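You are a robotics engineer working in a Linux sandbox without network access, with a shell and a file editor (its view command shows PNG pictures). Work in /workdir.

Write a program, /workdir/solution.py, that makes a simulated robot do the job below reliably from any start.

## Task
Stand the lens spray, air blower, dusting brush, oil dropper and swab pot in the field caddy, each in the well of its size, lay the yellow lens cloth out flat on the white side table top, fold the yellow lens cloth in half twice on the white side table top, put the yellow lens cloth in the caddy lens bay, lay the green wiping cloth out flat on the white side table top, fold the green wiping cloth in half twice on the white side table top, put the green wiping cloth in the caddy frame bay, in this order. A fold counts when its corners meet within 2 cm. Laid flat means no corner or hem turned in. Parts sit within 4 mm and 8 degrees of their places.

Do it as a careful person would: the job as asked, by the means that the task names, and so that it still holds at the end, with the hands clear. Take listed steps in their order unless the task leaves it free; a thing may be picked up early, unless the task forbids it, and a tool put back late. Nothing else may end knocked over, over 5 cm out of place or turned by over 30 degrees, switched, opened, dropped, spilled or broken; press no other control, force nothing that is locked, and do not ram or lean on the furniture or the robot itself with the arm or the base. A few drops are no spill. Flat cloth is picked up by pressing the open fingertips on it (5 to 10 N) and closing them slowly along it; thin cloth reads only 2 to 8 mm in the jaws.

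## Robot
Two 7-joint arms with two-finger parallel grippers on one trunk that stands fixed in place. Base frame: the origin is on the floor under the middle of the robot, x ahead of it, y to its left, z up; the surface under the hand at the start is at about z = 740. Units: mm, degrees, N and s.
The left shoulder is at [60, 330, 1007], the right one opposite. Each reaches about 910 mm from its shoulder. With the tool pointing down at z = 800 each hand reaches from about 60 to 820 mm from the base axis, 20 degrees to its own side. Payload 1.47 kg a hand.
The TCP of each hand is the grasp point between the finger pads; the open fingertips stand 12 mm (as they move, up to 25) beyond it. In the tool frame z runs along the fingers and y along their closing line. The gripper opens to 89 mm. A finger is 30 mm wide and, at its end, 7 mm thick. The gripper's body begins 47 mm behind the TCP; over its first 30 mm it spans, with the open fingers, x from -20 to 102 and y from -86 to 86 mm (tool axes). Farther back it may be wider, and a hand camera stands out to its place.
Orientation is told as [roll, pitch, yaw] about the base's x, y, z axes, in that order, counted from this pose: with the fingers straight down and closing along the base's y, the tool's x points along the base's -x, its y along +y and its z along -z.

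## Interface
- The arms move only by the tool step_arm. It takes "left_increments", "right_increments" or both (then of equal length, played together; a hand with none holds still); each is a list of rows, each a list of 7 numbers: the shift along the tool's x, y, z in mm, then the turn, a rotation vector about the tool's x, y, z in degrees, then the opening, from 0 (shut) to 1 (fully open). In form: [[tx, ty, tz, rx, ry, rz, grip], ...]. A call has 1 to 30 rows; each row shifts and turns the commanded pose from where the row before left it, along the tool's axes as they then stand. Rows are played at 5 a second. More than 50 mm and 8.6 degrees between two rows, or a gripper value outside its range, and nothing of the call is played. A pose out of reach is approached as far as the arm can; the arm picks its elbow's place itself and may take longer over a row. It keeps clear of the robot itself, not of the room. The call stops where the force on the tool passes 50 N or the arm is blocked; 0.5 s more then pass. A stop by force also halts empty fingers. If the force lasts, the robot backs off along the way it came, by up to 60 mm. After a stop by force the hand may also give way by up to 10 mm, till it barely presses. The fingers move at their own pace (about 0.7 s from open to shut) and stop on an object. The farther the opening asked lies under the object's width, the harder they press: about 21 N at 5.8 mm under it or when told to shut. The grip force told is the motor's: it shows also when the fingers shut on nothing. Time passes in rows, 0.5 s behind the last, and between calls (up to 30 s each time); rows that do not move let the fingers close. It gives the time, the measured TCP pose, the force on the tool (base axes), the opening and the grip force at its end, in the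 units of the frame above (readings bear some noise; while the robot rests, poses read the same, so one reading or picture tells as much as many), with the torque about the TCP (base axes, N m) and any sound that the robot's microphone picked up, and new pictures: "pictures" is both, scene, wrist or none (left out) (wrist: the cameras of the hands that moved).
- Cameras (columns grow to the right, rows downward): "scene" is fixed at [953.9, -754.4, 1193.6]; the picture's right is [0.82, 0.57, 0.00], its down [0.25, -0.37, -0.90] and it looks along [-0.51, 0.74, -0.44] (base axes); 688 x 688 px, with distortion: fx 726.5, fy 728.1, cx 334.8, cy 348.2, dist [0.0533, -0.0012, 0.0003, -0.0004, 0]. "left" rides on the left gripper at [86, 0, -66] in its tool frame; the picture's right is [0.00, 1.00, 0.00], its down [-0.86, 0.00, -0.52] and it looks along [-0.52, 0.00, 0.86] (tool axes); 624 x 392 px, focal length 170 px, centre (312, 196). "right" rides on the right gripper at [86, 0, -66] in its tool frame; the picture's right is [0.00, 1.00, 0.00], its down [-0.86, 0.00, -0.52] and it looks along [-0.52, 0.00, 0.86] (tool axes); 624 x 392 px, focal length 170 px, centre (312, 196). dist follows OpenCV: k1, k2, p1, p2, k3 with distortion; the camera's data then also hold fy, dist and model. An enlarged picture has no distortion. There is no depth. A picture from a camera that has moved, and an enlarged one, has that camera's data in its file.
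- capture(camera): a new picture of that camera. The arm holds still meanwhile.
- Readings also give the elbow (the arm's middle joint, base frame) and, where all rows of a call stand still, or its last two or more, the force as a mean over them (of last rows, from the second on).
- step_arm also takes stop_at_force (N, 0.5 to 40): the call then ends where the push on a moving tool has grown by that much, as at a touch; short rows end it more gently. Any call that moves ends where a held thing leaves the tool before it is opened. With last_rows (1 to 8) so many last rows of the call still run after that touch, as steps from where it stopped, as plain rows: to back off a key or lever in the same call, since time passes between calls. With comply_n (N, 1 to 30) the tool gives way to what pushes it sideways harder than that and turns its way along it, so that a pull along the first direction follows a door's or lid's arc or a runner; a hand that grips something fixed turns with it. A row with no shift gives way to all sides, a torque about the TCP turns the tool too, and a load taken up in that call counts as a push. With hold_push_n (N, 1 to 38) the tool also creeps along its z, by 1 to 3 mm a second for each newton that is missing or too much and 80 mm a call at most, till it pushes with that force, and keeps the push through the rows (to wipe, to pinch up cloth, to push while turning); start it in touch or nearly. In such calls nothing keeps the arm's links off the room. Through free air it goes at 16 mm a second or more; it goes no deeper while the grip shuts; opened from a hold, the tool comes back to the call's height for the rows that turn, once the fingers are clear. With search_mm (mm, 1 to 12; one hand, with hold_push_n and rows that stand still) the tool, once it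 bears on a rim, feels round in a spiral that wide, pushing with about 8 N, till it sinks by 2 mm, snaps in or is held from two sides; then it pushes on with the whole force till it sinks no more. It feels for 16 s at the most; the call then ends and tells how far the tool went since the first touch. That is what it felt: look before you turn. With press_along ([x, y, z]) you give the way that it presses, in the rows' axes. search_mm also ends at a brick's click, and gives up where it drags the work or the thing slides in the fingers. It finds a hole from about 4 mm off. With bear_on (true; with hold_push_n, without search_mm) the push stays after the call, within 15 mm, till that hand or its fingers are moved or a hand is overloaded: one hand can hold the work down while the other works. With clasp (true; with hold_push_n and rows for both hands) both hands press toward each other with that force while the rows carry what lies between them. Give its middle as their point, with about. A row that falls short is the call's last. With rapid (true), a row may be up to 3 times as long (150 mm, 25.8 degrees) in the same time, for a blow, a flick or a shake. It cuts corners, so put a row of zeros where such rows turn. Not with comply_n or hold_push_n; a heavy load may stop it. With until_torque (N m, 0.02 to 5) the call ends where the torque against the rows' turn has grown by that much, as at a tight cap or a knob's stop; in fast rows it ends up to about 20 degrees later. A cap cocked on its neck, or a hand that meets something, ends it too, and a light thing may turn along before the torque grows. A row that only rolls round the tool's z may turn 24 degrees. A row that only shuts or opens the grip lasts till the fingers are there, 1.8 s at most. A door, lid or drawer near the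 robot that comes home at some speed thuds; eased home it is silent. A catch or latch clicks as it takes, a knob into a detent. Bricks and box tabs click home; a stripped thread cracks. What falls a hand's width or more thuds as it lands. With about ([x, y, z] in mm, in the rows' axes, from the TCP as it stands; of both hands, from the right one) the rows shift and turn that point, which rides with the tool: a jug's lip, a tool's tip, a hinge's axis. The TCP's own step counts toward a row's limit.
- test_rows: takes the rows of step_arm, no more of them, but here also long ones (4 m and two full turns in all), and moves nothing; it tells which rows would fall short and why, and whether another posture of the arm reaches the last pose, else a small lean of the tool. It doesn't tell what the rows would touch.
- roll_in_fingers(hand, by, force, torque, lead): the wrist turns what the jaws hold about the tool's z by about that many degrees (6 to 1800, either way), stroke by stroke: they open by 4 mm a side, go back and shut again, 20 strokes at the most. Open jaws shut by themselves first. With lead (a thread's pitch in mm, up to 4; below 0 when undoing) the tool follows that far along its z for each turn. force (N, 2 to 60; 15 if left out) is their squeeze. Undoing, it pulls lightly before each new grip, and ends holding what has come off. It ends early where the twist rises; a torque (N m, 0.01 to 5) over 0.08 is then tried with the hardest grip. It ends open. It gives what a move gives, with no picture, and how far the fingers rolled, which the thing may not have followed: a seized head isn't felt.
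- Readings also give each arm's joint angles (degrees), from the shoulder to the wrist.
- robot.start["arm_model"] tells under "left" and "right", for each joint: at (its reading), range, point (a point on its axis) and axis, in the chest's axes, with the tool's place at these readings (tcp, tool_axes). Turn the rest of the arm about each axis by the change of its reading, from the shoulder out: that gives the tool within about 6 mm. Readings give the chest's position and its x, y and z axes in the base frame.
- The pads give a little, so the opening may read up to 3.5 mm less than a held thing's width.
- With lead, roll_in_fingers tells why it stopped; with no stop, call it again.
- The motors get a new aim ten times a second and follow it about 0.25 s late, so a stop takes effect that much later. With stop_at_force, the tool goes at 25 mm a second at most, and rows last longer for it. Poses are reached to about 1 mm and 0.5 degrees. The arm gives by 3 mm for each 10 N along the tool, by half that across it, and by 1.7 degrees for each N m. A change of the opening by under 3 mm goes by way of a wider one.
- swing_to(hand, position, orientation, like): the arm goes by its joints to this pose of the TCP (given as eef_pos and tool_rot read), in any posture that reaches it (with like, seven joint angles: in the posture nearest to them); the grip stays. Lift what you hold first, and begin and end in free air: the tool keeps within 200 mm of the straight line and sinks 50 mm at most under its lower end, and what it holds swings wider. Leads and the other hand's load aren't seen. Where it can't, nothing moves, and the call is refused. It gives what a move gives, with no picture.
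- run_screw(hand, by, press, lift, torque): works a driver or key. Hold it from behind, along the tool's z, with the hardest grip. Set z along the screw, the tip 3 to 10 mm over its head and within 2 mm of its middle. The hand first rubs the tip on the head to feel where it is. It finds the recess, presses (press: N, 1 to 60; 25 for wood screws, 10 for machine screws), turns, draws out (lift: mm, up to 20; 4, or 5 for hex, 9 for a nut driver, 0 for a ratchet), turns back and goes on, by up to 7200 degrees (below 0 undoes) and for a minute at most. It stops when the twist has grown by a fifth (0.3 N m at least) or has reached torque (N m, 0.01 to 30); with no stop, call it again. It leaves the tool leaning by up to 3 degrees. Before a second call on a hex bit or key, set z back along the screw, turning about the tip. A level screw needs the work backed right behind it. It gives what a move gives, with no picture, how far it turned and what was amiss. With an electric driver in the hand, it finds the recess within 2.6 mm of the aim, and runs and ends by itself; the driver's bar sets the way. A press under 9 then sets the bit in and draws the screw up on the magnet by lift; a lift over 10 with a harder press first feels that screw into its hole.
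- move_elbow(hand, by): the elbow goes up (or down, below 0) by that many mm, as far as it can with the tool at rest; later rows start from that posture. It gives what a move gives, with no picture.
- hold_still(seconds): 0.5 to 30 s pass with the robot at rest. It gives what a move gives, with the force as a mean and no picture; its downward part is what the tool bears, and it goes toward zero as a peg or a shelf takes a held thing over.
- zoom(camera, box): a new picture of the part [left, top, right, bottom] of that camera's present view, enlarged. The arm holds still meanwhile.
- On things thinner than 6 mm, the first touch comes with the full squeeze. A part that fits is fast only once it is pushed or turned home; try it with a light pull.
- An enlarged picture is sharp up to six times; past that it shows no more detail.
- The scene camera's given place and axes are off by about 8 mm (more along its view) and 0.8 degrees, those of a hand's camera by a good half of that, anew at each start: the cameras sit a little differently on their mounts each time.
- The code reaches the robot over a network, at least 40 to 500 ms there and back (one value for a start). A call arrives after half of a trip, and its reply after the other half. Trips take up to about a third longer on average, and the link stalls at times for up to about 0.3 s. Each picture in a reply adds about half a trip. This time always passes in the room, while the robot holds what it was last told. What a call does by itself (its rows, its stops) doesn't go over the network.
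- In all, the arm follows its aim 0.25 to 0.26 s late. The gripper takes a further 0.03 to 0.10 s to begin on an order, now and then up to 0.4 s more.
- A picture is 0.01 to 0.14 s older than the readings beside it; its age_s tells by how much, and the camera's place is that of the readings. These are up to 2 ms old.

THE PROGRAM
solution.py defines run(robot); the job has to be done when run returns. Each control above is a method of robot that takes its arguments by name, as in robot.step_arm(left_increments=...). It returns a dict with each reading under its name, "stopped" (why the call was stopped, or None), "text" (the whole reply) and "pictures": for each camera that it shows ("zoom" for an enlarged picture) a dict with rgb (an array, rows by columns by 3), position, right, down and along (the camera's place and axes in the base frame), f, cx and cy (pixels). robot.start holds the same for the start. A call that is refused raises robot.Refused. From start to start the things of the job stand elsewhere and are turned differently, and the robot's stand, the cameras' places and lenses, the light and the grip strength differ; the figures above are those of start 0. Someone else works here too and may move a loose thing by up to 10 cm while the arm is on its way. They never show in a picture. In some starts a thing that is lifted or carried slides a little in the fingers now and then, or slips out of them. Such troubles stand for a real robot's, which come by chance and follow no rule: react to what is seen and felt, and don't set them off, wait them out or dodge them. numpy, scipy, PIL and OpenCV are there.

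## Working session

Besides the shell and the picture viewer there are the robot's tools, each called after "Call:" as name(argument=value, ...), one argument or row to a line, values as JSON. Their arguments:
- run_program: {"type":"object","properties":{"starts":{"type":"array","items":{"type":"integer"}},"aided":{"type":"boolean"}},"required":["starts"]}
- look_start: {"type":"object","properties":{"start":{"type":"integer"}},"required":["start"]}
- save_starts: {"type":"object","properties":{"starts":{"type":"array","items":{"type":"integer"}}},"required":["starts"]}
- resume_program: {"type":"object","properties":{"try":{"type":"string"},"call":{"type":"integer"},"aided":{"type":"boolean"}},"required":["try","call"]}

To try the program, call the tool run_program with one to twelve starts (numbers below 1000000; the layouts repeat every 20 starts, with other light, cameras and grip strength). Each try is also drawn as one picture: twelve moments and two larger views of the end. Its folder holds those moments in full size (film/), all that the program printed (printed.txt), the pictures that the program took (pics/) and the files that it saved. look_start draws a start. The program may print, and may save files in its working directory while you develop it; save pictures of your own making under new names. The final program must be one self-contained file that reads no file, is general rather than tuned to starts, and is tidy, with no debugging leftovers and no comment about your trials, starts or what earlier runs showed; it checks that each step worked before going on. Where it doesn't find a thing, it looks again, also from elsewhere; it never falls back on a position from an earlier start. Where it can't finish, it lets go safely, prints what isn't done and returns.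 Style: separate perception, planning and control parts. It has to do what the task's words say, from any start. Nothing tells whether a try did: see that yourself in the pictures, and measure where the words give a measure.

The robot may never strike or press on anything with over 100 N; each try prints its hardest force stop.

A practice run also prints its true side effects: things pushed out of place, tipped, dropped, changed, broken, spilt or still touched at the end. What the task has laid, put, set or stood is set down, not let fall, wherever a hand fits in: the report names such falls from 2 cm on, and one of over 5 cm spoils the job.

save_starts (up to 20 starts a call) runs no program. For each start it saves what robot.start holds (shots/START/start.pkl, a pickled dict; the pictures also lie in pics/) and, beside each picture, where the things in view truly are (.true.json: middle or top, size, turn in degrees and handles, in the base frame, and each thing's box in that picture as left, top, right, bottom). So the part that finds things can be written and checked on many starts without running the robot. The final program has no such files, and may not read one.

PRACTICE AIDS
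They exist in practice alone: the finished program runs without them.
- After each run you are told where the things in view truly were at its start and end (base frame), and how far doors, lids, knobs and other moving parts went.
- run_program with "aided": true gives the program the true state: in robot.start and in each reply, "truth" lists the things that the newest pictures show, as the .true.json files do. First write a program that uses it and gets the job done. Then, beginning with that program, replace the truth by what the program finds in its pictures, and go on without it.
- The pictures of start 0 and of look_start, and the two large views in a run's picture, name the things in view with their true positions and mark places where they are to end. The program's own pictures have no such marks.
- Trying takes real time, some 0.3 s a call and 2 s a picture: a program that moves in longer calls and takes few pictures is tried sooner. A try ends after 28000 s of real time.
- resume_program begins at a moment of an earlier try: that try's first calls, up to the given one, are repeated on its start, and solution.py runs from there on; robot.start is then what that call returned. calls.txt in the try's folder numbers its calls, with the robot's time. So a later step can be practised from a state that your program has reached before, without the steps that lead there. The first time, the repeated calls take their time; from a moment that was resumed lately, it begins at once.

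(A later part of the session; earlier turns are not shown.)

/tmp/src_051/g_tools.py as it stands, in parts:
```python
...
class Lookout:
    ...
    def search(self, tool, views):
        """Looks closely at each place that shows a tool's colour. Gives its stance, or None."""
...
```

Call:
run_program(
  starts=[152,153,154,155,156,157,158,159,160,161,168,170],
  aided=true,
)

```text
start 152: the program ran to its end; ended at 440 s after 222 calls; force stops 0; side effects: none; picture: runs/071_start152/film.png
truly, at the start (base frame, mm): dusting brush middle [408.0, 126.0, 785.0], turned 91.0 degrees; lens spray middle [570.0, 47.0, 790.0], turned 129.0 degrees; oil dropper middle [364.0, 80.0, 772.0], turned 70.0 degrees; air blower middle [384.0, -5.0, 799.0], turned -133.0 degrees; swab pot middle [551.0, 190.0, 780.0], turned 13.0 degrees; yellow lens cloth middle [417.0, 313.0, 755.0], its own corners [[340.0, 347.0, 741.0], [391.0, 320.0, 741.0], [497.0, 216.0, 741.0], [355.0, 313.0, 760.0]], 27% lying open; white side table top top [560.0, 98.0, 740.0], turned -90.0 degrees; caddy lens bay top [394.0, -177.0, 744.0], turned -90.0 degrees; green wiping cloth middle [565.0, 322.0, 757.0], its own corners [[598.0, 371.0, 741.0], [621.0, 303.0, 742.0], [605.0, 305.0, 780.0], [471.0, 347.0, 741.0]], 26% lying open; caddy frame bay top [559.0, -177.0, 744.0], turned -90.0 degrees; field caddy middle [538.0, -177.0, 757.0], turned -90.0 degrees; stub aerial middle [495.0, -349.0, 795.0], turned -90.0 degrees; stub aerial middle [495.0, -393.0, 795.0], turned -90.0 degrees; bench scale middle [645.0, -385.0, 769.0], turned -90.0 degrees; green key cap middle [333.0, -365.0, 775.0], turned -90.0 degrees; round cell middle [435.0, -415.0, 781.0],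 turned -90.0 degrees
truly, at the end (base frame, mm): dusting brush middle [666.0, -117.0, 789.0], turned 33.0 degrees; lens spray middle [667.0, -178.0, 793.0], turned 107.0 degrees; oil dropper middle [667.0, -237.0, 776.0], turned 24.0 degrees; air blower middle [731.0, -134.0, 803.0], turned -162.0 degrees; swab pot middle [730.0, -221.0, 784.0], turned -40.0 degrees; yellow lens cloth middle [544.0, 57.0, 750.0], its own corners [[492.0, 18.0, 740.0], [440.0, 133.0, 761.0], [535.0, 101.0, 741.0], [537.0, 18.0, 741.0]], 45% lying open; white side table top top [560.0, 98.0, 740.0], turned -90.0 degrees; caddy lens bay top [394.0, -177.0, 744.0], turned -90.0 degrees; green wiping cloth middle [565.0, 322.0, 757.0], its own corners [[598.0, 371.0, 741.0], [621.0, 303.0, 742.0], [605.0, 305.0, 780.0], [471.0, 347.0, 741.0]], 26% lying open; caddy frame bay top [559.0, -177.0, 744.0], turned -90.0 degrees; green key cap middle [333.0, -365.0, 775.0], turned -90.0 degrees; round cell middle [383.0, -415.0, 781.0], turned -90.0 degrees; stub aerial middle [495.0, -349.0, 795.0], turned -90.0 degrees; red key cap middle [333.0, -415.0, 775.0], turned -90.0 degrees; round cell middle [435.0, -415.0, 781.0], turned -90.0 degrees; stub aerial middle [495.0, -393.0, 795.0], turned -90.0 degrees
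truly, parts that move: bench scale tare button slides from 0 (shut) to 2 (open) mm: -0 at the start, -0 to -0 on the way, -0 at the end; servo tester switch turns from -22 (shut) to 22 (open) degrees: -22 at the start, -22 to -22 on the way, -22 at the end

start 153: the program ran to its end; ended at 836 s after 400 calls; force stops 0; side effects: none; picture: runs/071_start153/film.png
truly, at the start (base frame, mm): dusting brush middle [289.0, 144.0, 785.0], turned -170.0 degrees; lens spray middle [535.0, 258.0, 790.0], turned -53.0 degrees; oil dropper middle [529.0, 30.0, 772.0], turned 128.0 degrees; air blower middle [389.0, 33.0, 799.0], turned 58.0 degrees; swab pot middle [367.0, 131.0, 780.0], turned 51.0 degrees; yellow lens cloth middle [418.0, 363.0, 755.0], its own corners [[340.0, 397.0, 741.0], [391.0, 370.0, 741.0], [497.0, 266.0, 741.0], [355.0, 363.0, 760.0]], 27% lying open; white side table top top [560.0, 148.0, 740.0], turned -90.0 degrees; caddy lens bay top [394.0, -127.0, 744.0], turned -90.0 degrees; green wiping cloth middle [565.0, 372.0, 757.0], its own corners [[598.0, 421.0, 741.0], [621.0, 353.0, 742.0], [605.0, 355.0, 780.0], [471.0, 397.0, 741.0]], 26% lying open; caddy frame bay top [559.0, -127.0, 744.0], turned -90.0 degrees; field caddy middle [538.0, -127.0, 757.0], turned -90.0 degrees; stub aerial middle [495.0, -299.0, 795.0], turned -90.0 degrees; stub aerial middle [495.0, -343.0, 795.0], turned -90.0 degrees; bench scale middle [645.0, -335.0, 769.0], turned -90.0 degrees; stub aerial middle [495.0, -387.0, 795.0], turned -90.0 degrees; round cell middle [435.0, -365.0, 781.0], turned -90.0 degrees
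truly, at the end (base frame, mm): dusting brush middle [665.0, -69.0, 789.0], turned 124.0 degrees; lens spray middle [666.0, -130.0, 793.0], turned -90.0 degrees; oil dropper middle [667.0, -189.0, 776.0], turned 104.0 degrees; air blower middle [728.0, -84.0, 803.0], turned 27.0 degrees; swab pot middle [732.0, -171.0, 784.0], turned -12.0 degrees; yellow lens cloth middle [506.0, 122.0, 751.0], its own corners [[473.0, 240.0, 745.0], [584.0, 135.0, 741.0], [488.0, 121.0, 741.0], [416.0, 198.0, 741.0]], 36% lying open; white side table top top [560.0, 148.0, 740.0], turned -90.0 degrees; caddy lens bay top [394.0, -132.0, 744.0], turned -89.0 degrees; green wiping cloth middle [425.0, 0.0, 756.0], its own corners [[311.0, 7.0, 741.0], [348.0, 52.0, 745.0], [345.0, -12.0, 741.0], [493.0, -83.0, 745.0]], 34% lying open; caddy frame bay top [559.0, -130.0, 744.0], turned -89.0 degrees; green key cap middle [333.0, -315.0, 775.0], turned -90.0 degrees; round cell middle [383.0, -365.0, 781.0], turned -90.0 degrees; red key cap middle [333.0, -365.0, 775.0], turned -90.0 degrees; round cell middle [435.0, -365.0, 781.0], turned -90.0 degrees; stub aerial middle [495.0, -299.0, 795.0], turned -90.0 degrees; stub aerial middle [495.0, -343.0, 795.0], turned -90.0 degrees
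truly, parts that move: bench scale tare button slides from 0 (shut) to 2 (open) mm: -0 at the start, -0 to -0 on the way, -0 at the end; servo tester switch turns from -22 (shut) to 22 (open) degrees: -22 at the start, -22 to -22 on the way, -22 at the end

start 154: the program ran to its end; ended at 685 s after 282 calls; force stops 1, the hardest at 50 N; side effects: none; picture: runs/071_start154/film.png
truly, at the start (base frame, mm): dusting brush middle [413.0, 277.0, 785.0], turned -132.0 degrees; lens spray middle [608.0, 50.0, 790.0], turned -17.0 degrees; oil dropper middle [474.0, 15.0, 772.0], turned -139.0 degrees; air blower middle [550.0, 159.0, 799.0], turned -164.0 degrees; swab pot middle [492.0, 81.0, 780.0], turned 159.0 degrees; yellow lens cloth middle [468.0, 363.0, 755.0], its own corners [[390.0, 396.0, 741.0], [441.0, 370.0, 741.0], [547.0, 266.0, 741.0], [405.0, 363.0, 760.0]], 27% lying open; white side table top top [610.0, 148.0, 740.0], turned -90.0 degrees; caddy lens bay top [444.0, -127.0, 744.0], turned -90.0 degrees; green wiping cloth middle [615.0, 372.0, 757.0], its own corners [[648.0, 421.0, 741.0], [671.0, 353.0, 742.0], [655.0, 355.0, 780.0], [521.0, 397.0, 741.0]], 26% lying open; caddy frame bay top [609.0, -127.0, 744.0], turned -90.0 degrees; green key cap middle [383.0, -315.0, 775.0], turned -90.0 degrees; stub aerial middle [545.0, -299.0, 795.0], turned -90.0 degrees; field caddy middle [588.0, -127.0, 757.0], turned -90.0 degrees; round cell middle [433.0, -365.0, 781.0], turned -90.0 degrees; red key cap middle [383.0, -365.0, 775.0], turned -90.0 degrees; stub aerial middle [545.0, -343.0, 795.0], turned -90.0 degrees
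truly, at the end (base frame, mm): lens spray middle [927.0, -119.0, 793.0], turned -75.0 degrees; oil dropper middle [893.0, -168.0, 776.0], turned 148.0 degrees; swab pot middle [955.0, -191.0, 784.0], turned 75.0 degrees; yellow lens cloth middle [450.0, 30.0, 750.0], its own corners [[390.0, 84.0, 743.0], [396.0, 96.0, 747.0], [387.0, 118.0, 748.0], [427.0, -23.0, 741.0]], 26% lying open; white side table top top [610.0, 148.0, 740.0], turned -90.0 degrees; caddy lens bay top [705.0, 38.0, 744.0], turned -125.0 degrees; green wiping cloth middle [614.0, 372.0, 757.0], its own corners [[648.0, 421.0, 741.0], [671.0, 353.0, 742.0], [655.0, 355.0, 780.0], [520.0, 397.0, 741.0]], 26% lying open; caddy frame bay top [840.0, -57.0, 744.0], turned -125.0 degrees; green key cap middle [383.0, -316.0, 775.0], turned -88.0 degrees; red key cap middle [383.0, -365.0, 775.0], turned -90.0 degrees; round cell middle [433.0, -365.0, 781.0], turned -90.0 degrees; menu knob middle [383.0, -417.0, 778.0], turned -90.0 degrees; round cell middle [485.0, -365.0, 781.0], turned -90.0 degrees; cell holder middle [465.0, -365.0, 771.0], turned -90.0 degrees; stub aerial middle [545.0, -299.0, 795.0], turned -90.0 degrees; stub aerial middle [545.0, -343.0, 795.0], turned -90.0 degrees
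truly, parts that move: bench scale tare button slides from 0 (shut) to 2 (open) mm: -0 at the start, -0 to -0 on the way, -0 at the end; servo tester switch turns from -22 (shut) to 22 (open) degrees: -22 at the start, -22 to -22 on the way, -22 at the end

start 155: the program ran to its end; ended at 601 s after 235 calls; force stops 0; side effects: lens cloth on the floor; picture: runs/071_start155/film.png
truly, at the start (base frame, mm): dusting brush middle [611.0, 57.0, 785.0], turned -136.0 degrees; lens spray middle [406.0, 125.0, 790.0], turned 36.0 degrees; oil dropper middle [377.0, 57.0, 772.0], turned 60.0 degrees; air blower middle [231.0, 172.0, 799.0], turned 30.0 degrees; swab pot middle [484.0, 82.0, 780.0], turned 10.0 degrees; yellow lens cloth middle [368.0, 363.0, 755.0], its own corners [[290.0, 397.0, 741.0], [341.0, 370.0, 741.0], [447.0, 266.0, 741.0], [305.0, 363.0, 760.0]], 27% lying open; white side table top top [510.0, 148.0, 740.0], turned -90.0 degrees; caddy lens bay top [344.0, -127.0, 744.0], turned -90.0 degrees; green wiping cloth middle [515.0, 372.0, 757.0], its own corners [[548.0, 421.0, 741.0], [571.0, 353.0, 742.0], [555.0, 355.0, 780.0], [421.0, 397.0, 741.0]], 26% lying open; caddy frame bay top [509.0, -127.0, 744.0], turned -90.0 degrees; field caddy middle [488.0, -127.0, 757.0], turned -90.0 degrees; stub aerial middle [445.0, -299.0, 795.0], turned -90.0 degrees; stub aerial middle [445.0, -343.0, 795.0], turned -90.0 degrees
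truly, at the end (base frame, mm): dusting brush middle [616.0, -71.0, 789.0], turned -176.0 degrees; lens spray middle [616.0, -129.0, 793.0], turned -149.0 degrees; oil dropper middle [617.0, -191.0, 776.0], turned 24.0 degrees; air blower middle [680.0, -87.0, 803.0], turned -24.0 degrees; swab pot middle [680.0, -173.0, 784.0], turned -44.0 degrees; white side table top top [510.0, 148.0, 740.0], turned -90.0 degrees; caddy lens bay top [344.0, -131.0, 744.0], turned -90.0 degrees; green wiping cloth middle [515.0, 372.0, 756.0], its own corners [[548.0, 421.0, 741.0], [571.0, 353.0, 742.0], [553.0, 349.0, 782.0], [421.0, 397.0, 741.0]], 26% lying open; caddy frame bay top [509.0, -130.0, 744.0], turned -90.0 degrees; stub aerial middle [445.0, -299.0, 795.0], turned -90.0 degrees; stub aerial middle [445.0, -343.0, 795.0], turned -90.0 degrees; round cell middle [385.0, -365.0, 781.0], turned -90.0 degrees; round cell middle [333.0, -365.0, 781.0], turned -90.0 degrees; green key cap middle [283.0, -315.0, 775.0], turned -90.0 degrees; stub aerial middle [445.0, -387.0, 795.0], turned -90.0 degrees; cell holder middle [365.0, -365.0, 771.0], turned -90.0 degrees
truly, parts that move: bench scale tare button slides from 0 (shut) to 2 (open) mm: -0 at the start, -0 to -0 on the way, -0 at the end; servo tester switch turns from -22 (shut) to 22 (open) degrees: -22 at the start, -22 to -22 on the way, -22 at the end

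start 156: the program ran to its end; ended at 751 s after 320 calls; force stops 0; side effects: none; picture: runs/071_start156/film.png
truly, at the start (base frame, mm): dusting brush middle [603.0, 123.0, 785.0], turned -54.0 degrees; lens spray middle [530.0, 166.0, 790.0], turned -25.0 degrees; oil dropper middle [424.0, 46.0, 772.0], turned 6.0 degrees; air blower middle [489.0, 44.0, 799.0], turned 77.0 degrees; swab pot middle [393.0, 107.0, 780.0], turned 102.0 degrees; yellow lens cloth middle [468.0, 363.0, 755.0], its own corners [[390.0, 396.0, 741.0], [441.0, 370.0, 741.0], [547.0, 266.0, 741.0], [405.0, 363.0, 760.0]], 27% lying open; white side table top top [610.0, 148.0, 740.0], turned -90.0 degrees; caddy lens bay top [444.0, -127.0, 744.0], turned -90.0 degrees; green wiping cloth middle [615.0, 372.0, 757.0], its own corners [[648.0, 421.0, 741.0], [671.0, 353.0, 742.0], [655.0, 355.0, 780.0], [521.0, 397.0, 741.0]], 26% lying open; caddy frame bay top [609.0, -127.0, 744.0], turned -90.0 degrees; field caddy middle [588.0, -127.0, 757.0], turned -90.0 degrees; stub aerial middle [545.0, -299.0, 795.0], turned -90.0 degrees; stub aerial middle [545.0, -343.0, 795.0], turned -90.0 degrees; green key cap middle [383.0, -315.0, 775.0], turned -90.0 degrees; round cell middle [485.0, -365.0, 781.0], turned -90.0 degrees; round cell middle [433.0, -365.0, 781.0], turned -90.0 degrees
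truly, at the end (base frame, mm): dusting brush middle [714.0, -69.0, 789.0], turned -95.0 degrees; lens spray middle [715.0, -128.0, 793.0], turned -59.0 degrees; oil dropper middle [716.0, -190.0, 776.0], turned -62.0 degrees; air blower middle [779.0, -86.0, 803.0], turned 51.0 degrees; swab pot middle [780.0, -172.0, 784.0], turned 46.0 degrees; yellow lens cloth middle [483.0, 39.0, 746.0], its own corners [[419.0, 109.0, 747.0], [422.0, 96.0, 741.0], [407.0, 57.0, 741.0], [432.0, 91.0, 741.0]], 26% lying open; white side table top top [610.0, 148.0, 740.0], turned -90.0 degrees; caddy lens bay top [443.0, -132.0, 744.0], turned -89.0 degrees; green wiping cloth middle [615.0, 372.0, 757.0], its own corners [[648.0, 421.0, 741.0], [671.0, 353.0, 742.0], [655.0, 355.0, 780.0], [521.0, 397.0, 741.0]], 26% lying open; caddy frame bay top [608.0, -130.0, 744.0], turned -89.0 degrees; green key cap middle [383.0, -315.0, 775.0], turned -90.0 degrees; red key cap middle [383.0, -365.0, 775.0], turned -90.0 degrees; round cell middle [433.0, -365.0, 781.0], turned -90.0 degrees; menu knob middle [383.0, -417.0, 778.0], turned -90.0 degrees; round cell middle [485.0, -365.0, 781.0], turned -90.0 degrees; cell holder middle [465.0, -365.0, 771.0], turned -90.0 degrees
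truly, parts that move: bench scale tare button slides from 0 (shut) to 2 (open) mm: -0 at the start, -0 to -0 on the way, -0 at the end; servo tester switch turns from -22 (shut) to 22 (open) degrees: -22 at the start, -22 to -22 on the way, -22 at the end

start 157: the program ran to its end; ended at 854 s after 368 calls; force stops 0; side effects: none; picture: runs/071_start157/film.png
truly, at the start (base frame, mm): dusting brush middle [391.0, -10.0, 785.0], turned -131.0 degrees; lens spray middle [332.0, 68.0, 790.0], turned 63.0 degrees; oil dropper middle [339.0, 236.0, 772.0], turned 26.0 degrees; air blower middle [472.0, 95.0, 799.0], turned 36.0 degrees; swab pot middle [595.0, 44.0, 780.0], turned -32.0 degrees; yellow lens cloth middle [417.0, 313.0, 755.0], its own corners [[340.0, 347.0, 741.0], [391.0, 320.0, 741.0], [497.0, 216.0, 741.0], [355.0, 313.0, 760.0]], 27% lying open; white side table top top [560.0, 98.0, 740.0], turned -90.0 degrees; caddy lens bay top [394.0, -177.0, 744.0], turned -90.0 degrees; green wiping cloth middle [565.0, 322.0, 757.0], its own corners [[598.0, 371.0, 741.0], [621.0, 303.0, 742.0], [605.0, 305.0, 780.0], [471.0, 347.0, 741.0]], 26% lying open; caddy frame bay top [559.0, -177.0, 744.0], turned -90.0 degrees; field caddy middle [538.0, -177.0, 757.0], turned -90.0 degrees; stub aerial middle [495.0, -349.0, 795.0], turned -90.0 degrees; green key cap middle [333.0, -365.0, 775.0], turned -90.0 degrees; stub aerial middle [495.0, -393.0, 795.0], turned -90.0 degrees; round cell middle [383.0, -415.0, 781.0], turned -90.0 degrees; round cell middle [435.0, -415.0, 781.0], turned -90.0 degrees
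truly, at the end (base frame, mm): dusting brush middle [666.0, -116.0, 789.0], turned -180.0 degrees; lens spray middle [667.0, -177.0, 793.0], turned 22.0 degrees; oil dropper middle [666.0, -236.0, 776.0], turned -29.0 degrees; air blower middle [730.0, -134.0, 803.0], turned 5.0 degrees; swab pot middle [731.0, -220.0, 784.0], turned -73.0 degrees; yellow lens cloth middle [398.0, -186.0, 750.0], its own corners [[467.0, -231.0, 749.0], [444.0, -248.0, 750.0], [460.0, -222.0, 751.0], [461.0, -232.0, 749.0]], 23% lying open; white side table top top [560.0, 98.0, 740.0], turned -90.0 degrees; caddy lens bay top [394.0, -178.0, 744.0], turned -90.0 degrees; green wiping cloth middle [568.0, -171.0, 754.0], its own corners [[598.0, -249.0, 759.0], [609.0, -232.0, 745.0], [584.0, -251.0, 748.0], [590.0, -249.0, 754.0]], 22% lying open; caddy frame bay top [559.0, -177.0, 744.0], turned -90.0 degrees; green key cap middle [333.0, -365.0, 775.0], turned -90.0 degrees; round cell middle [383.0, -415.0, 781.0], turned -90.0 degrees; stub aerial middle [495.0, -349.0, 795.0], turned -90.0 degrees; red key cap middle [333.0, -415.0, 775.0], turned -90.0 degrees; round cell middle [435.0, -415.0, 781.0], turned -90.0 degrees; stub aerial middle [495.0, -393.0, 795.0], turned -90.0 degrees
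truly, parts that move: bench scale tare button slides from 0 (shut) to 2 (open) mm: -0 at the start, -0 to -0 on the way, -0 at the end; servo tester switch turns from -22 (shut) to 22 (open) degrees: -22 at the start, -22 to -22 on the way, -22 at the end

start 158: the program ran to its end; ended at 1193 s after 553 calls; force stops 1, the hardest at 50 N; side effects: none; picture: runs/071_start158/film.png
truly, at the start (base frame, mm): dusting brush middle [655.0, 70.0, 785.0], turned 117.0 degrees; lens spray middle [527.0, 29.0, 790.0], turned -35.0 degrees; oil dropper middle [368.0, 113.0, 772.0], turned -62.0 degrees; air blower middle [424.0, 153.0, 799.0], turned 156.0 degrees; swab pot middle [423.0, 33.0, 780.0], turned 97.0 degrees; yellow lens cloth middle [467.0, 313.0, 755.0], its own corners [[390.0, 346.0, 741.0], [441.0, 320.0, 741.0], [547.0, 216.0, 741.0], [405.0, 313.0, 760.0]], 27% lying open; white side table top top [610.0, 98.0, 740.0], turned -90.0 degrees; caddy lens bay top [444.0, -177.0, 744.0], turned -90.0 degrees; green wiping cloth middle [615.0, 322.0, 757.0], its own corners [[648.0, 371.0, 741.0], [671.0, 303.0, 742.0], [655.0, 305.0, 780.0], [521.0, 347.0, 741.0]], 26% lying open; caddy frame bay top [609.0, -177.0, 744.0], turned -90.0 degrees; field caddy middle [588.0, -177.0, 757.0], turned -90.0 degrees; green key cap middle [383.0, -365.0, 775.0], turned -90.0 degrees; stub aerial middle [545.0, -349.0, 795.0], turned -90.0 degrees
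truly, at the end (base frame, mm): dusting brush middle [716.0, -119.0, 789.0], turned 86.0 degrees; lens spray middle [717.0, -179.0, 793.0], turned -54.0 degrees; oil dropper middle [715.0, -239.0, 776.0], turned -94.0 degrees; air blower middle [779.0, -135.0, 803.0], turned 119.0 degrees; swab pot middle [781.0, -221.0, 784.0], turned 46.0 degrees; yellow lens cloth middle [541.0, 51.0, 749.0], its own corners [[489.0, 132.0, 745.0], [447.0, 88.0, 741.0], [550.0, 69.0, 764.0], [566.0, 143.0, 744.0]], 33% lying open; white side table top top [610.0, 98.0, 740.0], turned -90.0 degrees; caddy lens bay top [444.0, -182.0, 744.0], turned -89.0 degrees; green wiping cloth middle [461.0, -24.0, 756.0], its own corners [[395.0, 44.0, 748.0], [435.0, -22.0, 741.0], [482.0, -178.0, 745.0], [401.0, -7.0, 741.0]], 31% lying open; caddy frame bay top [609.0, -180.0, 744.0], turned -89.0 degrees; green key cap middle [383.0, -365.0, 775.0], turned -90.0 degrees; red key cap middle [383.0, -415.0, 775.0], turned -90.0 degrees; round cell middle [433.0, -415.0, 781.0], turned -90.0 degrees; round cell middle [485.0, -415.0, 781.0], turned -90.0 degrees; stub aerial middle [545.0, -349.0, 795.0], turned -90.0 degrees; menu knob middle [383.0, -467.0, 778.0], turned -90.0 degrees
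truly, parts that move: bench scale tare button slides from 0 (shut) to 2 (open) mm: -0 at the start, -0 to -0 on the way, -0 at the end; servo tester switch turns from -22 (shut) to 22 (open) degrees: -22 at the start, -22 to -22 on the way, -22 at the end

start 159: the program ran to its end; ended at 871 s after 402 calls; force stops 2, the hardest at 50 N; side effects: none; picture: runs/071_start159/film.png
truly, at the start (base frame, mm): dusting brush middle [365.0, 9.0, 785.0], turned 39.0 degrees; lens spray middle [497.0, 109.0, 790.0], turned -77.0 degrees; oil dropper middle [421.0, 169.0, 772.0], turned 180.0 degrees; air blower middle [445.0, -36.0, 799.0], turned 107.0 degrees; swab pot middle [569.0, 25.0, 780.0], turned -37.0 degrees; yellow lens cloth middle [417.0, 313.0, 755.0], its own corners [[340.0, 347.0, 741.0], [391.0, 320.0, 741.0], [497.0, 216.0, 741.0], [355.0, 313.0, 760.0]], 27% lying open; white side table top top [560.0, 98.0, 740.0], turned -90.0 degrees; caddy lens bay top [394.0, -177.0, 744.0], turned -90.0 degrees; green wiping cloth middle [565.0, 322.0, 757.0], its own corners [[598.0, 371.0, 741.0], [621.0, 303.0, 742.0], [605.0, 305.0, 780.0], [471.0, 347.0, 741.0]], 26% lying open; caddy frame bay top [559.0, -177.0, 744.0], turned -90.0 degrees; field caddy middle [538.0, -177.0, 757.0], turned -90.0 degrees; stub aerial middle [495.0, -349.0, 795.0], turned -90.0 degrees
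truly, at the end (base frame, mm): dusting brush middle [665.0, -120.0, 789.0], turned -2.0 degrees; lens spray middle [666.0, -180.0, 793.0], turned -108.0 degrees; oil dropper middle [665.0, -239.0, 776.0], turned 135.0 degrees; air blower middle [730.0, -136.0, 803.0], turned 62.0 degrees; swab pot middle [731.0, -222.0, 784.0], turned -77.0 degrees; yellow lens cloth middle [396.0, -181.0, 751.0], its own corners [[440.0, -244.0, 753.0], [435.0, -233.0, 759.0], [449.0, -249.0, 756.0], [434.0, -247.0, 752.0]], 23% lying open; white side table top top [560.0, 98.0, 740.0], turned -90.0 degrees; caddy lens bay top [394.0, -181.0, 744.0], turned -90.0 degrees; green wiping cloth middle [565.0, -176.0, 752.0], its own corners [[610.0, -247.0, 761.0], [601.0, -211.0, 745.0], [602.0, -244.0, 745.0], [605.0, -245.0, 751.0]], 23% lying open; caddy frame bay top [559.0, -180.0, 744.0], turned -90.0 degrees; green key cap middle [333.0, -365.0, 775.0], turned -90.0 degrees; round cell middle [383.0, -415.0, 781.0], turned -90.0 degrees; stub aerial middle [495.0, -349.0, 795.0], turned -90.0 degrees; red key cap middle [333.0, -415.0, 775.0], turned -90.0 degrees; round cell middle [435.0, -415.0, 781.0], turned -90.0 degrees; stub aerial middle [495.0, -393.0, 795.0], turned -90.0 degrees
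truly, parts that move: bench scale tare button slides from 0 (shut) to 2 (open) mm: -0 at the start, -0 to -0 on the way, -0 at the end; servo tester switch turns from -22 (shut) to 22 (open) degrees: -22 at the start, -22 to -22 on the way, -22 at the end

start 160: the program ran to its end; ended at 1029 s after 476 calls; force stops 0; side effects: none; picture: runs/071_start160/film.png
truly, at the start (base frame, mm): dusting brush middle [456.0, 71.0, 785.0], turned 96.0 degrees; lens spray middle [407.0, -5.0, 790.0], turned -105.0 degrees; oil dropper middle [397.0, 150.0, 772.0], turned -116.0 degrees; air blower middle [592.0, 2.0, 799.0], turned -49.0 degrees; swab pot middle [536.0, 107.0, 780.0], turned -38.0 degrees; yellow lens cloth middle [467.0, 313.0, 755.0], its own corners [[390.0, 346.0, 741.0], [441.0, 320.0, 741.0], [547.0, 216.0, 741.0], [405.0, 313.0, 760.0]], 27% lying open; white side table top top [610.0, 98.0, 740.0], turned -90.0 degrees; caddy lens bay top [444.0, -177.0, 744.0], turned -90.0 degrees; green wiping cloth middle [615.0, 322.0, 757.0], its own corners [[648.0, 371.0, 741.0], [671.0, 303.0, 742.0], [655.0, 305.0, 780.0], [521.0, 347.0, 741.0]], 26% lying open; caddy frame bay top [609.0, -177.0, 744.0], turned -90.0 degrees; field caddy middle [588.0, -177.0, 757.0], turned -90.0 degrees; stub aerial middle [545.0, -349.0, 795.0], turned -90.0 degrees; green key cap middle [383.0, -365.0, 775.0], turned -90.0 degrees; stub aerial middle [545.0, -393.0, 795.0], turned -90.0 degrees; round cell middle [433.0, -415.0, 781.0], turned -90.0 degrees; round cell middle [485.0, -415.0, 781.0], turned -90.0 degrees
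truly, at the end (base frame, mm): dusting brush middle [714.0, -119.0, 789.0], turned 55.0 degrees; lens spray middle [715.0, -178.0, 793.0], turned -135.0 degrees; oil dropper middle [715.0, -238.0, 776.0], turned -162.0 degrees; air blower middle [779.0, -135.0, 803.0], turned -65.0 degrees; swab pot middle [780.0, -220.0, 784.0], turned -86.0 degrees; yellow lens cloth middle [452.0, -177.0, 752.0], its own corners [[505.0, -244.0, 752.0], [485.0, -229.0, 744.0], [513.0, -219.0, 761.0], [499.0, -233.0, 745.0]], 22% lying open; white side table top top [610.0, 98.0, 740.0], turned -90.0 degrees; caddy lens bay top [444.0, -181.0, 744.0], turned -90.0 degrees; green wiping cloth middle [523.0, 89.0, 749.0], its own corners [[561.0, 87.0, 741.0], [428.0, 172.0, 741.0], [520.0, 109.0, 741.0], [643.0, -14.0, 742.0]], 57% lying open; caddy frame bay top [609.0, -179.0, 744.0], turned -90.0 degrees; green key cap middle [383.0, -365.0, 775.0], turned -90.0 degrees; red key cap middle [383.0, -415.0, 775.0], turned -90.0 degrees; round cell middle [433.0, -415.0, 781.0], turned -90.0 degrees; round cell middle [485.0, -415.0, 781.0], turned -90.0 degrees; menu knob middle [383.0, -467.0, 778.0], turned -90.0 degrees; stub aerial middle [545.0, -349.0, 795.0], turned -90.0 degrees
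truly, parts that move: bench scale tare button slides from 0 (shut) to 2 (open) mm: -0 at the start, -0 to -0 on the way, -0 at the end; servo tester switch turns from -22 (shut) to 22 (open) degrees: -22 at the start, -22 to -22 on the way, -22 at the end

start 161: the program ran to its end; ended at 455 s after 214 calls; force stops 1, the hardest at 54 N; side effects: none; picture: runs/071_start161/film.png
truly, at the start (base frame, mm): dusting brush middle [451.0, 97.0, 785.0], turned 59.0 degrees; lens spray middle [601.0, 62.0, 790.0], turned 105.0 degrees; oil dropper middle [577.0, 140.0, 772.0], turned -123.0 degrees; air blower middle [456.0, 20.0, 799.0], turned -97.0 degrees; swab pot middle [531.0, 72.0, 780.0], turned 120.0 degrees; yellow lens cloth middle [517.0, 313.0, 755.0], its own corners [[440.0, 346.0, 741.0], [491.0, 320.0, 741.0], [597.0, 216.0, 741.0], [455.0, 313.0, 760.0]], 27% lying open; white side table top top [660.0, 98.0, 740.0], turned -90.0 degrees; caddy lens bay top [494.0, -177.0, 744.0], turned -90.0 degrees; green wiping cloth middle [665.0, 322.0, 757.0], its own corners [[698.0, 371.0, 741.0], [721.0, 303.0, 742.0], [705.0, 305.0, 780.0], [571.0, 347.0, 741.0]], 26% lying open; caddy frame bay top [659.0, -177.0, 744.0], turned -90.0 degrees; field caddy middle [638.0, -177.0, 757.0], turned -90.0 degrees; green key cap middle [433.0, -365.0, 775.0], turned -90.0 degrees; stub aerial middle [595.0, -349.0, 795.0], turned -90.0 degrees; round cell middle [483.0, -415.0, 781.0], turned -90.0 degrees; stub aerial middle [595.0, -393.0, 795.0], turned -90.0 degrees; red key cap middle [433.0, -415.0, 775.0], turned -90.0 degrees
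truly, at the end (base frame, mm): dusting brush middle [766.0, -117.0, 789.0], turned 1.0 degrees; lens spray middle [766.0, -178.0, 793.0], turned 121.0 degrees; oil dropper middle [765.0, -236.0, 776.0], turned -173.0 degrees; air blower middle [831.0, -134.0, 803.0], turned -124.0 degrees; swab pot middle [830.0, -221.0, 784.0], turned 72.0 degrees; yellow lens cloth middle [557.0, 68.0, 751.0], its own corners [[488.0, 175.0, 741.0], [559.0, -19.0, 744.0], [633.0, -47.0, 746.0], [567.0, 141.0, 743.0]], 31% lying open; white side table top top [660.0, 98.0, 740.0], turned -90.0 degrees; caddy lens bay top [494.0, -177.0, 744.0], turned -90.0 degrees; green wiping cloth middle [665.0, 322.0, 757.0], its own corners [[698.0, 371.0, 741.0], [721.0, 303.0, 742.0], [705.0, 305.0, 780.0], [571.0, 347.0, 741.0]], 26% lying open; caddy frame bay top [659.0, -177.0, 744.0], turned -90.0 degrees; green key cap middle [433.0, -365.0, 775.0], turned -90.0 degrees; red key cap middle [433.0, -415.0, 775.0], turned -90.0 degrees; round cell middle [483.0, -415.0, 781.0], turned -90.0 degrees; menu knob middle [433.0, -467.0, 778.0], turned -90.0 degrees; round cell middle [535.0, -415.0, 781.0], turned -90.0 degrees; cell holder middle [515.0, -415.0, 771.0], turned -90.0 degrees
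truly, parts that move: bench scale tare button slides from 0 (shut) to 2 (open) mm: -0 at the start, -0 to -0 on the way, -0 at the end; servo tester switch turns from -22 (shut) to 22 (open) degrees: -22 at the start, -22 to -22 on the way, -22 at the end

start 168: the program ran to its end; ended at 463 s after 262 calls; force stops 0; side effects: none; picture: runs/071_start168/film.png
truly, at the start (base frame, mm): dusting brush middle [279.0, -22.0, 785.0], turned -9.0 degrees; lens spray middle [399.0, 25.0, 790.0], turned -123.0 degrees; oil dropper middle [564.0, 3.0, 772.0], turned 16.0 degrees; air blower middle [466.0, -20.0, 799.0], turned 77.0 degrees; swab pot middle [322.0, 143.0, 780.0], turned 116.0 degrees; yellow lens cloth middle [367.0, 313.0, 755.0], its own corners [[290.0, 347.0, 741.0], [341.0, 320.0, 741.0], [447.0, 216.0, 741.0], [305.0, 313.0, 760.0]], 27% lying open; white side table top top [510.0, 98.0, 740.0], turned -90.0 degrees; caddy lens bay top [344.0, -177.0, 744.0], turned -90.0 degrees; green wiping cloth middle [515.0, 322.0, 757.0], its own corners [[548.0, 371.0, 741.0], [571.0, 303.0, 742.0], [555.0, 305.0, 780.0], [421.0, 347.0, 741.0]], 26% lying open; caddy frame bay top [509.0, -177.0, 744.0], turned -90.0 degrees; field caddy middle [488.0, -177.0, 757.0], turned -90.0 degrees; stub aerial middle [445.0, -349.0, 795.0], turned -90.0 degrees; stub aerial middle [445.0, -393.0, 795.0], turned -90.0 degrees; green key cap middle [283.0, -365.0, 775.0], turned -90.0 degrees; round cell middle [385.0, -415.0, 781.0], turned -90.0 degrees; bench scale middle [595.0, -385.0, 769.0], turned -90.0 degrees
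truly, at the end (base frame, mm): dusting brush middle [616.0, -117.0, 789.0], turned -33.0 degrees; lens spray middle [617.0, -178.0, 793.0], turned -153.0 degrees; oil dropper middle [616.0, -238.0, 776.0], turned -8.0 degrees; air blower middle [681.0, -134.0, 803.0], turned 63.0 degrees; swab pot middle [681.0, -221.0, 784.0], turned 44.0 degrees; yellow lens cloth middle [524.0, 64.0, 749.0], its own corners [[586.0, 34.0, 741.0], [520.0, 64.0, 741.0], [443.0, 134.0, 741.0], [516.0, 155.0, 741.0]], 33% lying open; white side table top top [510.0, 98.0, 740.0], turned -90.0 degrees; caddy lens bay top [344.0, -177.0, 744.0], turned -90.0 degrees; green wiping cloth middle [515.0, 322.0, 757.0], its own corners [[548.0, 371.0, 741.0], [571.0, 303.0, 742.0], [555.0, 305.0, 780.0], [421.0, 347.0, 741.0]], 26% lying open; caddy frame bay top [509.0, -177.0, 744.0], turned -90.0 degrees; stub aerial middle [445.0, -349.0, 795.0], turned -90.0 degrees; stub aerial middle [445.0, -393.0, 795.0], turned -90.0 degrees; green key cap middle [283.0, -365.0, 775.0], turned -90.0 degrees; round cell middle [385.0, -415.0, 781.0], turned -90.0 degrees; round cell middle [333.0, -415.0, 781.0], turned -90.0 degrees; stub aerial middle [445.0, -437.0, 795.0], turned -90.0 degrees
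truly, parts that move: bench scale tare button slides from 0 (shut) to 2 (open) mm: -0 at the start, -0 to -0 on the way, -0 at the end; servo tester switch turns from -22 (shut) to 22 (open) degrees: -22 at the start, -22 to -22 on the way, -22 at the end

start 170: the program ran to its end; ended at 1267 s after 592 calls; force stops 0; side effects: none; picture: runs/071_start170/film.png
truly, at the start (base frame, mm): dusting brush middle [457.0, 147.0, 785.0], turned 90.0 degrees; lens spray middle [321.0, 61.0, 790.0], turned 78.0 degrees; oil dropper middle [476.0, 104.0, 772.0], turned 117.0 degrees; air blower middle [485.0, 40.0, 799.0], turned 68.0 degrees; swab pot middle [536.0, 178.0, 780.0], turned -178.0 degrees; yellow lens cloth middle [367.0, 363.0, 755.0], its own corners [[290.0, 397.0, 741.0], [341.0, 370.0, 741.0], [447.0, 266.0, 741.0], [305.0, 364.0, 760.0]], 27% lying open; white side table top top [510.0, 148.0, 740.0], turned -90.0 degrees; caddy lens bay top [344.0, -127.0, 744.0], turned -90.0 degrees; green wiping cloth middle [514.0, 373.0, 757.0], its own corners [[548.0, 421.0, 741.0], [571.0, 353.0, 742.0], [555.0, 356.0, 780.0], [421.0, 398.0, 741.0]], 26% lying open; caddy frame bay top [509.0, -127.0, 744.0], turned -90.0 degrees; field caddy middle [488.0, -127.0, 757.0], turned -90.0 degrees; stub aerial middle [445.0, -299.0, 795.0], turned -90.0 degrees; stub aerial middle [445.0, -343.0, 795.0], turned -90.0 degrees
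truly, at the end (base frame, mm): dusting brush middle [621.0, -99.0, 789.0], turned 98.0 degrees; lens spray middle [462.0, 47.0, 756.0], turned 159.0 degrees; oil dropper middle [476.0, 104.0, 772.0], turned 117.0 degrees; air blower middle [685.0, -116.0, 803.0], turned 41.0 degrees; swab pot middle [536.0, 178.0, 780.0], turned -178.0 degrees; yellow lens cloth middle [367.0, 363.0, 755.0], its own corners [[290.0, 397.0, 741.0], [341.0, 370.0, 741.0], [447.0, 266.0, 741.0], [305.0, 364.0, 760.0]], 27% lying open; white side table top top [510.0, 148.0, 740.0], turned -90.0 degrees; caddy lens bay top [350.0, -159.0, 744.0], turned -90.0 degrees; green wiping cloth middle [514.0, 373.0, 757.0], its own corners [[548.0, 421.0, 741.0], [571.0, 353.0, 742.0], [555.0, 356.0, 780.0], [421.0, 398.0, 741.0]], 26% lying open; caddy frame bay top [515.0, -159.0, 744.0], turned -90.0 degrees; stub aerial middle [445.0, -299.0, 795.0], turned -90.0 degrees; stub aerial middle [445.0, -343.0, 795.0], turned -90.0 degrees; round cell middle [385.0, -365.0, 781.0], turned -90.0 degrees; round cell middle [333.0, -365.0, 781.0], turned -90.0 degrees; stub aerial middle [445.0, -387.0, 795.0], turned -90.0 degrees; green key cap middle [283.0, -315.0, 775.0], turned -90.0 degrees
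truly, parts that move: bench scale tare button slides from 0 (shut) to 2 (open) mm: -0 at the start, -0 to -0 on the way, -0 at the end; servo tester switch turns from -22 (shut) to 22 (open) degrees: -22 at the start, -22 to -22 on the way, -22 at the end
```

```bash
cd /workdir; cat > dev/sum.py <<'E'
import sys,glob,re
for d in sorted(x for r in sys.argv[1:] for x in glob.glob(f'/workdir/runs/{r}*')):
    s=d.split('/')[-1]+' '; last=''
    for l in open(d+'/printed.txt'):
        n=re.match(r'\s*\[(\d+)',l); n=n[1] if n else ''
        if 'SEEN' in l:
            a=int(l.split()[5])/625; m=re.search(r'(SP \S+|PAIRS \S+)',l); s+='%s%.0f%s '%(l.split()[4][0] if l.split()[4]!=last else '',a,'('+m[1].split()[1]+')' if m else ''); last=l.split()[4]
        elif ' single ' in l: s+='s'
        elif '  span ' in l: s+='A' if 'away' in l else 'H'
        elif 'not pinched' in l: s+='x'
        elif 'not reached' in l: s+='R'
        elif 'STEP' in l: w=l.split(); s+='<%s%s@%s> '%(w[4][0].upper() if w[4]!='halve' else 'F','+' if w[5]==w[6]=='True' else '-',n)
        elif 'STOP' in l and 'left the tool' not in l: s+='!STOP@%s '%n
        elif l.startswith(('Stopped','Traceback')): s+='\n    '+l.strip()
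        elif l.startswith('Done: lay'): s+='DONE\n    '
        elif 'END' in l: s+=' '+l.strip()
    print(s)
E
python3 dev/sum.py 071
```

```text
071_start152 y26 s46 H50 sx49 sx49 s36 x34 H53 H61 A51 s48 
    Stopped: the yellow lens cloth could not be laid flat [222 t440 r860] END
071_start153 y27 s42 H40 s48 x47 A64 A97 51(48) <F+@186> 27(62/62) <Q+@199> 28(49/49) <E+@213> 23(32/32) <P+@231> DONE
    g27 s54 A74 H99 52(7) <F+@299> 27(21/21) <Q+@312> 27(15/16) <E+@326> 43 <P-@351> s44 sx23 
    Stopped: the green wiping cloth lies out of reach [399 t836 r1970] END
071_start154 y26 s40 H48 A73 A85 A97 50(10) <F+@166> 25(10/10) <Q+@178> 25(11/11) <E+@192> 28 <P-@212> sx17 s!STOP@235 27 sx18 
    Stopped: the yellow lens cloth lies out of reach [276 t685 r1568] END
071_start155 y26 s39 H92 A99 51(14) <F+@202> !STOP@217 
    Stopped: the yellow lens cloth was not found [235 t600 r978] END
071_start156 y26 s41 H47 H64 A96 H95 51(16) <F+@160> 26(32/32) <Q+@171> 26(26/26) <E+@185> 24(45/47) <P-@204> s28(32) s71 A81 H85 A97 51(21) <F+@306> 27(53/54) <Q-@318> 
    Stopped: the yellow lens cloth did not keep its folds [320 t751 r1613] END
071_start157 y26 s40 s25 H62 A81 A77 A77 A98 51(12) <F+@220> 27(33/33) <Q+@232> 27(31/31) <E+@249> 24(31/31) <P+@266> DONE
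    g27 s73 A100 52(7) <F+@319> 26(15/15) <Q+@331> 26(12/12) <E+@347> 24(31/32) <P+@366> DONE
     [368 t854 r1816] END
071_start158 y26 s45 H45 s32 x!STOP@138 33 s64 A99 51(15) <F+@179> 27(24/25) <Q+@190> 26(13/13) <E+@203> 27 <P-@220> s41 H67 A95 50(10) <F+@279> 25(27/27) <Q+@290> 26(24/24) <E+@303> 24(10/11) <P+@321> DONE
    g26 s55 H69 A98 A95 A97 A96 52(17) <F+@423> 26(19/21) <Q+@434> 26(26/27) <E+@447> 29 <P-@472> s37 sx32 sx!STOP@521 24 
    Stopped: the green wiping cloth lies out of reach [531 t1193 r2654] END
071_start159 y26 s44 H46 s42 x!STOP@145 46 s!STOP@147 R45 s49 s71 A85 A95 49(14) <F+@258> 26(21/21) <Q+@270> 26(19/19) <E+@287> 24(21/21) <P+@304> DONE
    g27 s73 A100 52(7) <F+@353> 26(16/16) <Q+@365> 26(12/12) <E+@379> 25(37/40) <P+@400> DONE
     [402 t871 r1817] END
071_start160 y26 s44 H52 A97 A96 51(9) <F+@146> 25(39/39) <Q+@157> 25(22/25) <E+@170> 23(30/35) <P+@187> DONE
    g26 s57 H70 A88 A95 51(24) <F+@262> 26(16/16) <Q+@273> 26(11/11) <E+@286> 23(40/46) <P-@305> s46 s46 s60 H58 s39 x38 s38 s36 s37(46) s60 
    Stopped: the green wiping cloth could not be laid flat [476 t1029 r2170] END
071_start161 y26 s42 H41 s64 A94 x88 H31 s31 A52 x!STOP@192 48 s31 
    Stopped: the yellow lens cloth could not be laid flat [214 t455 r826] END
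071_start168 y27 s45 H48 sx49 s32 x33 s33 A43 s30 s32 sx33 
    Stopped: the yellow lens cloth could not be laid flat [262 t463 r805] END
071_start170 
    Stopped: the oil dropper could not be stood in its well [592 t1266 r1328] END
```

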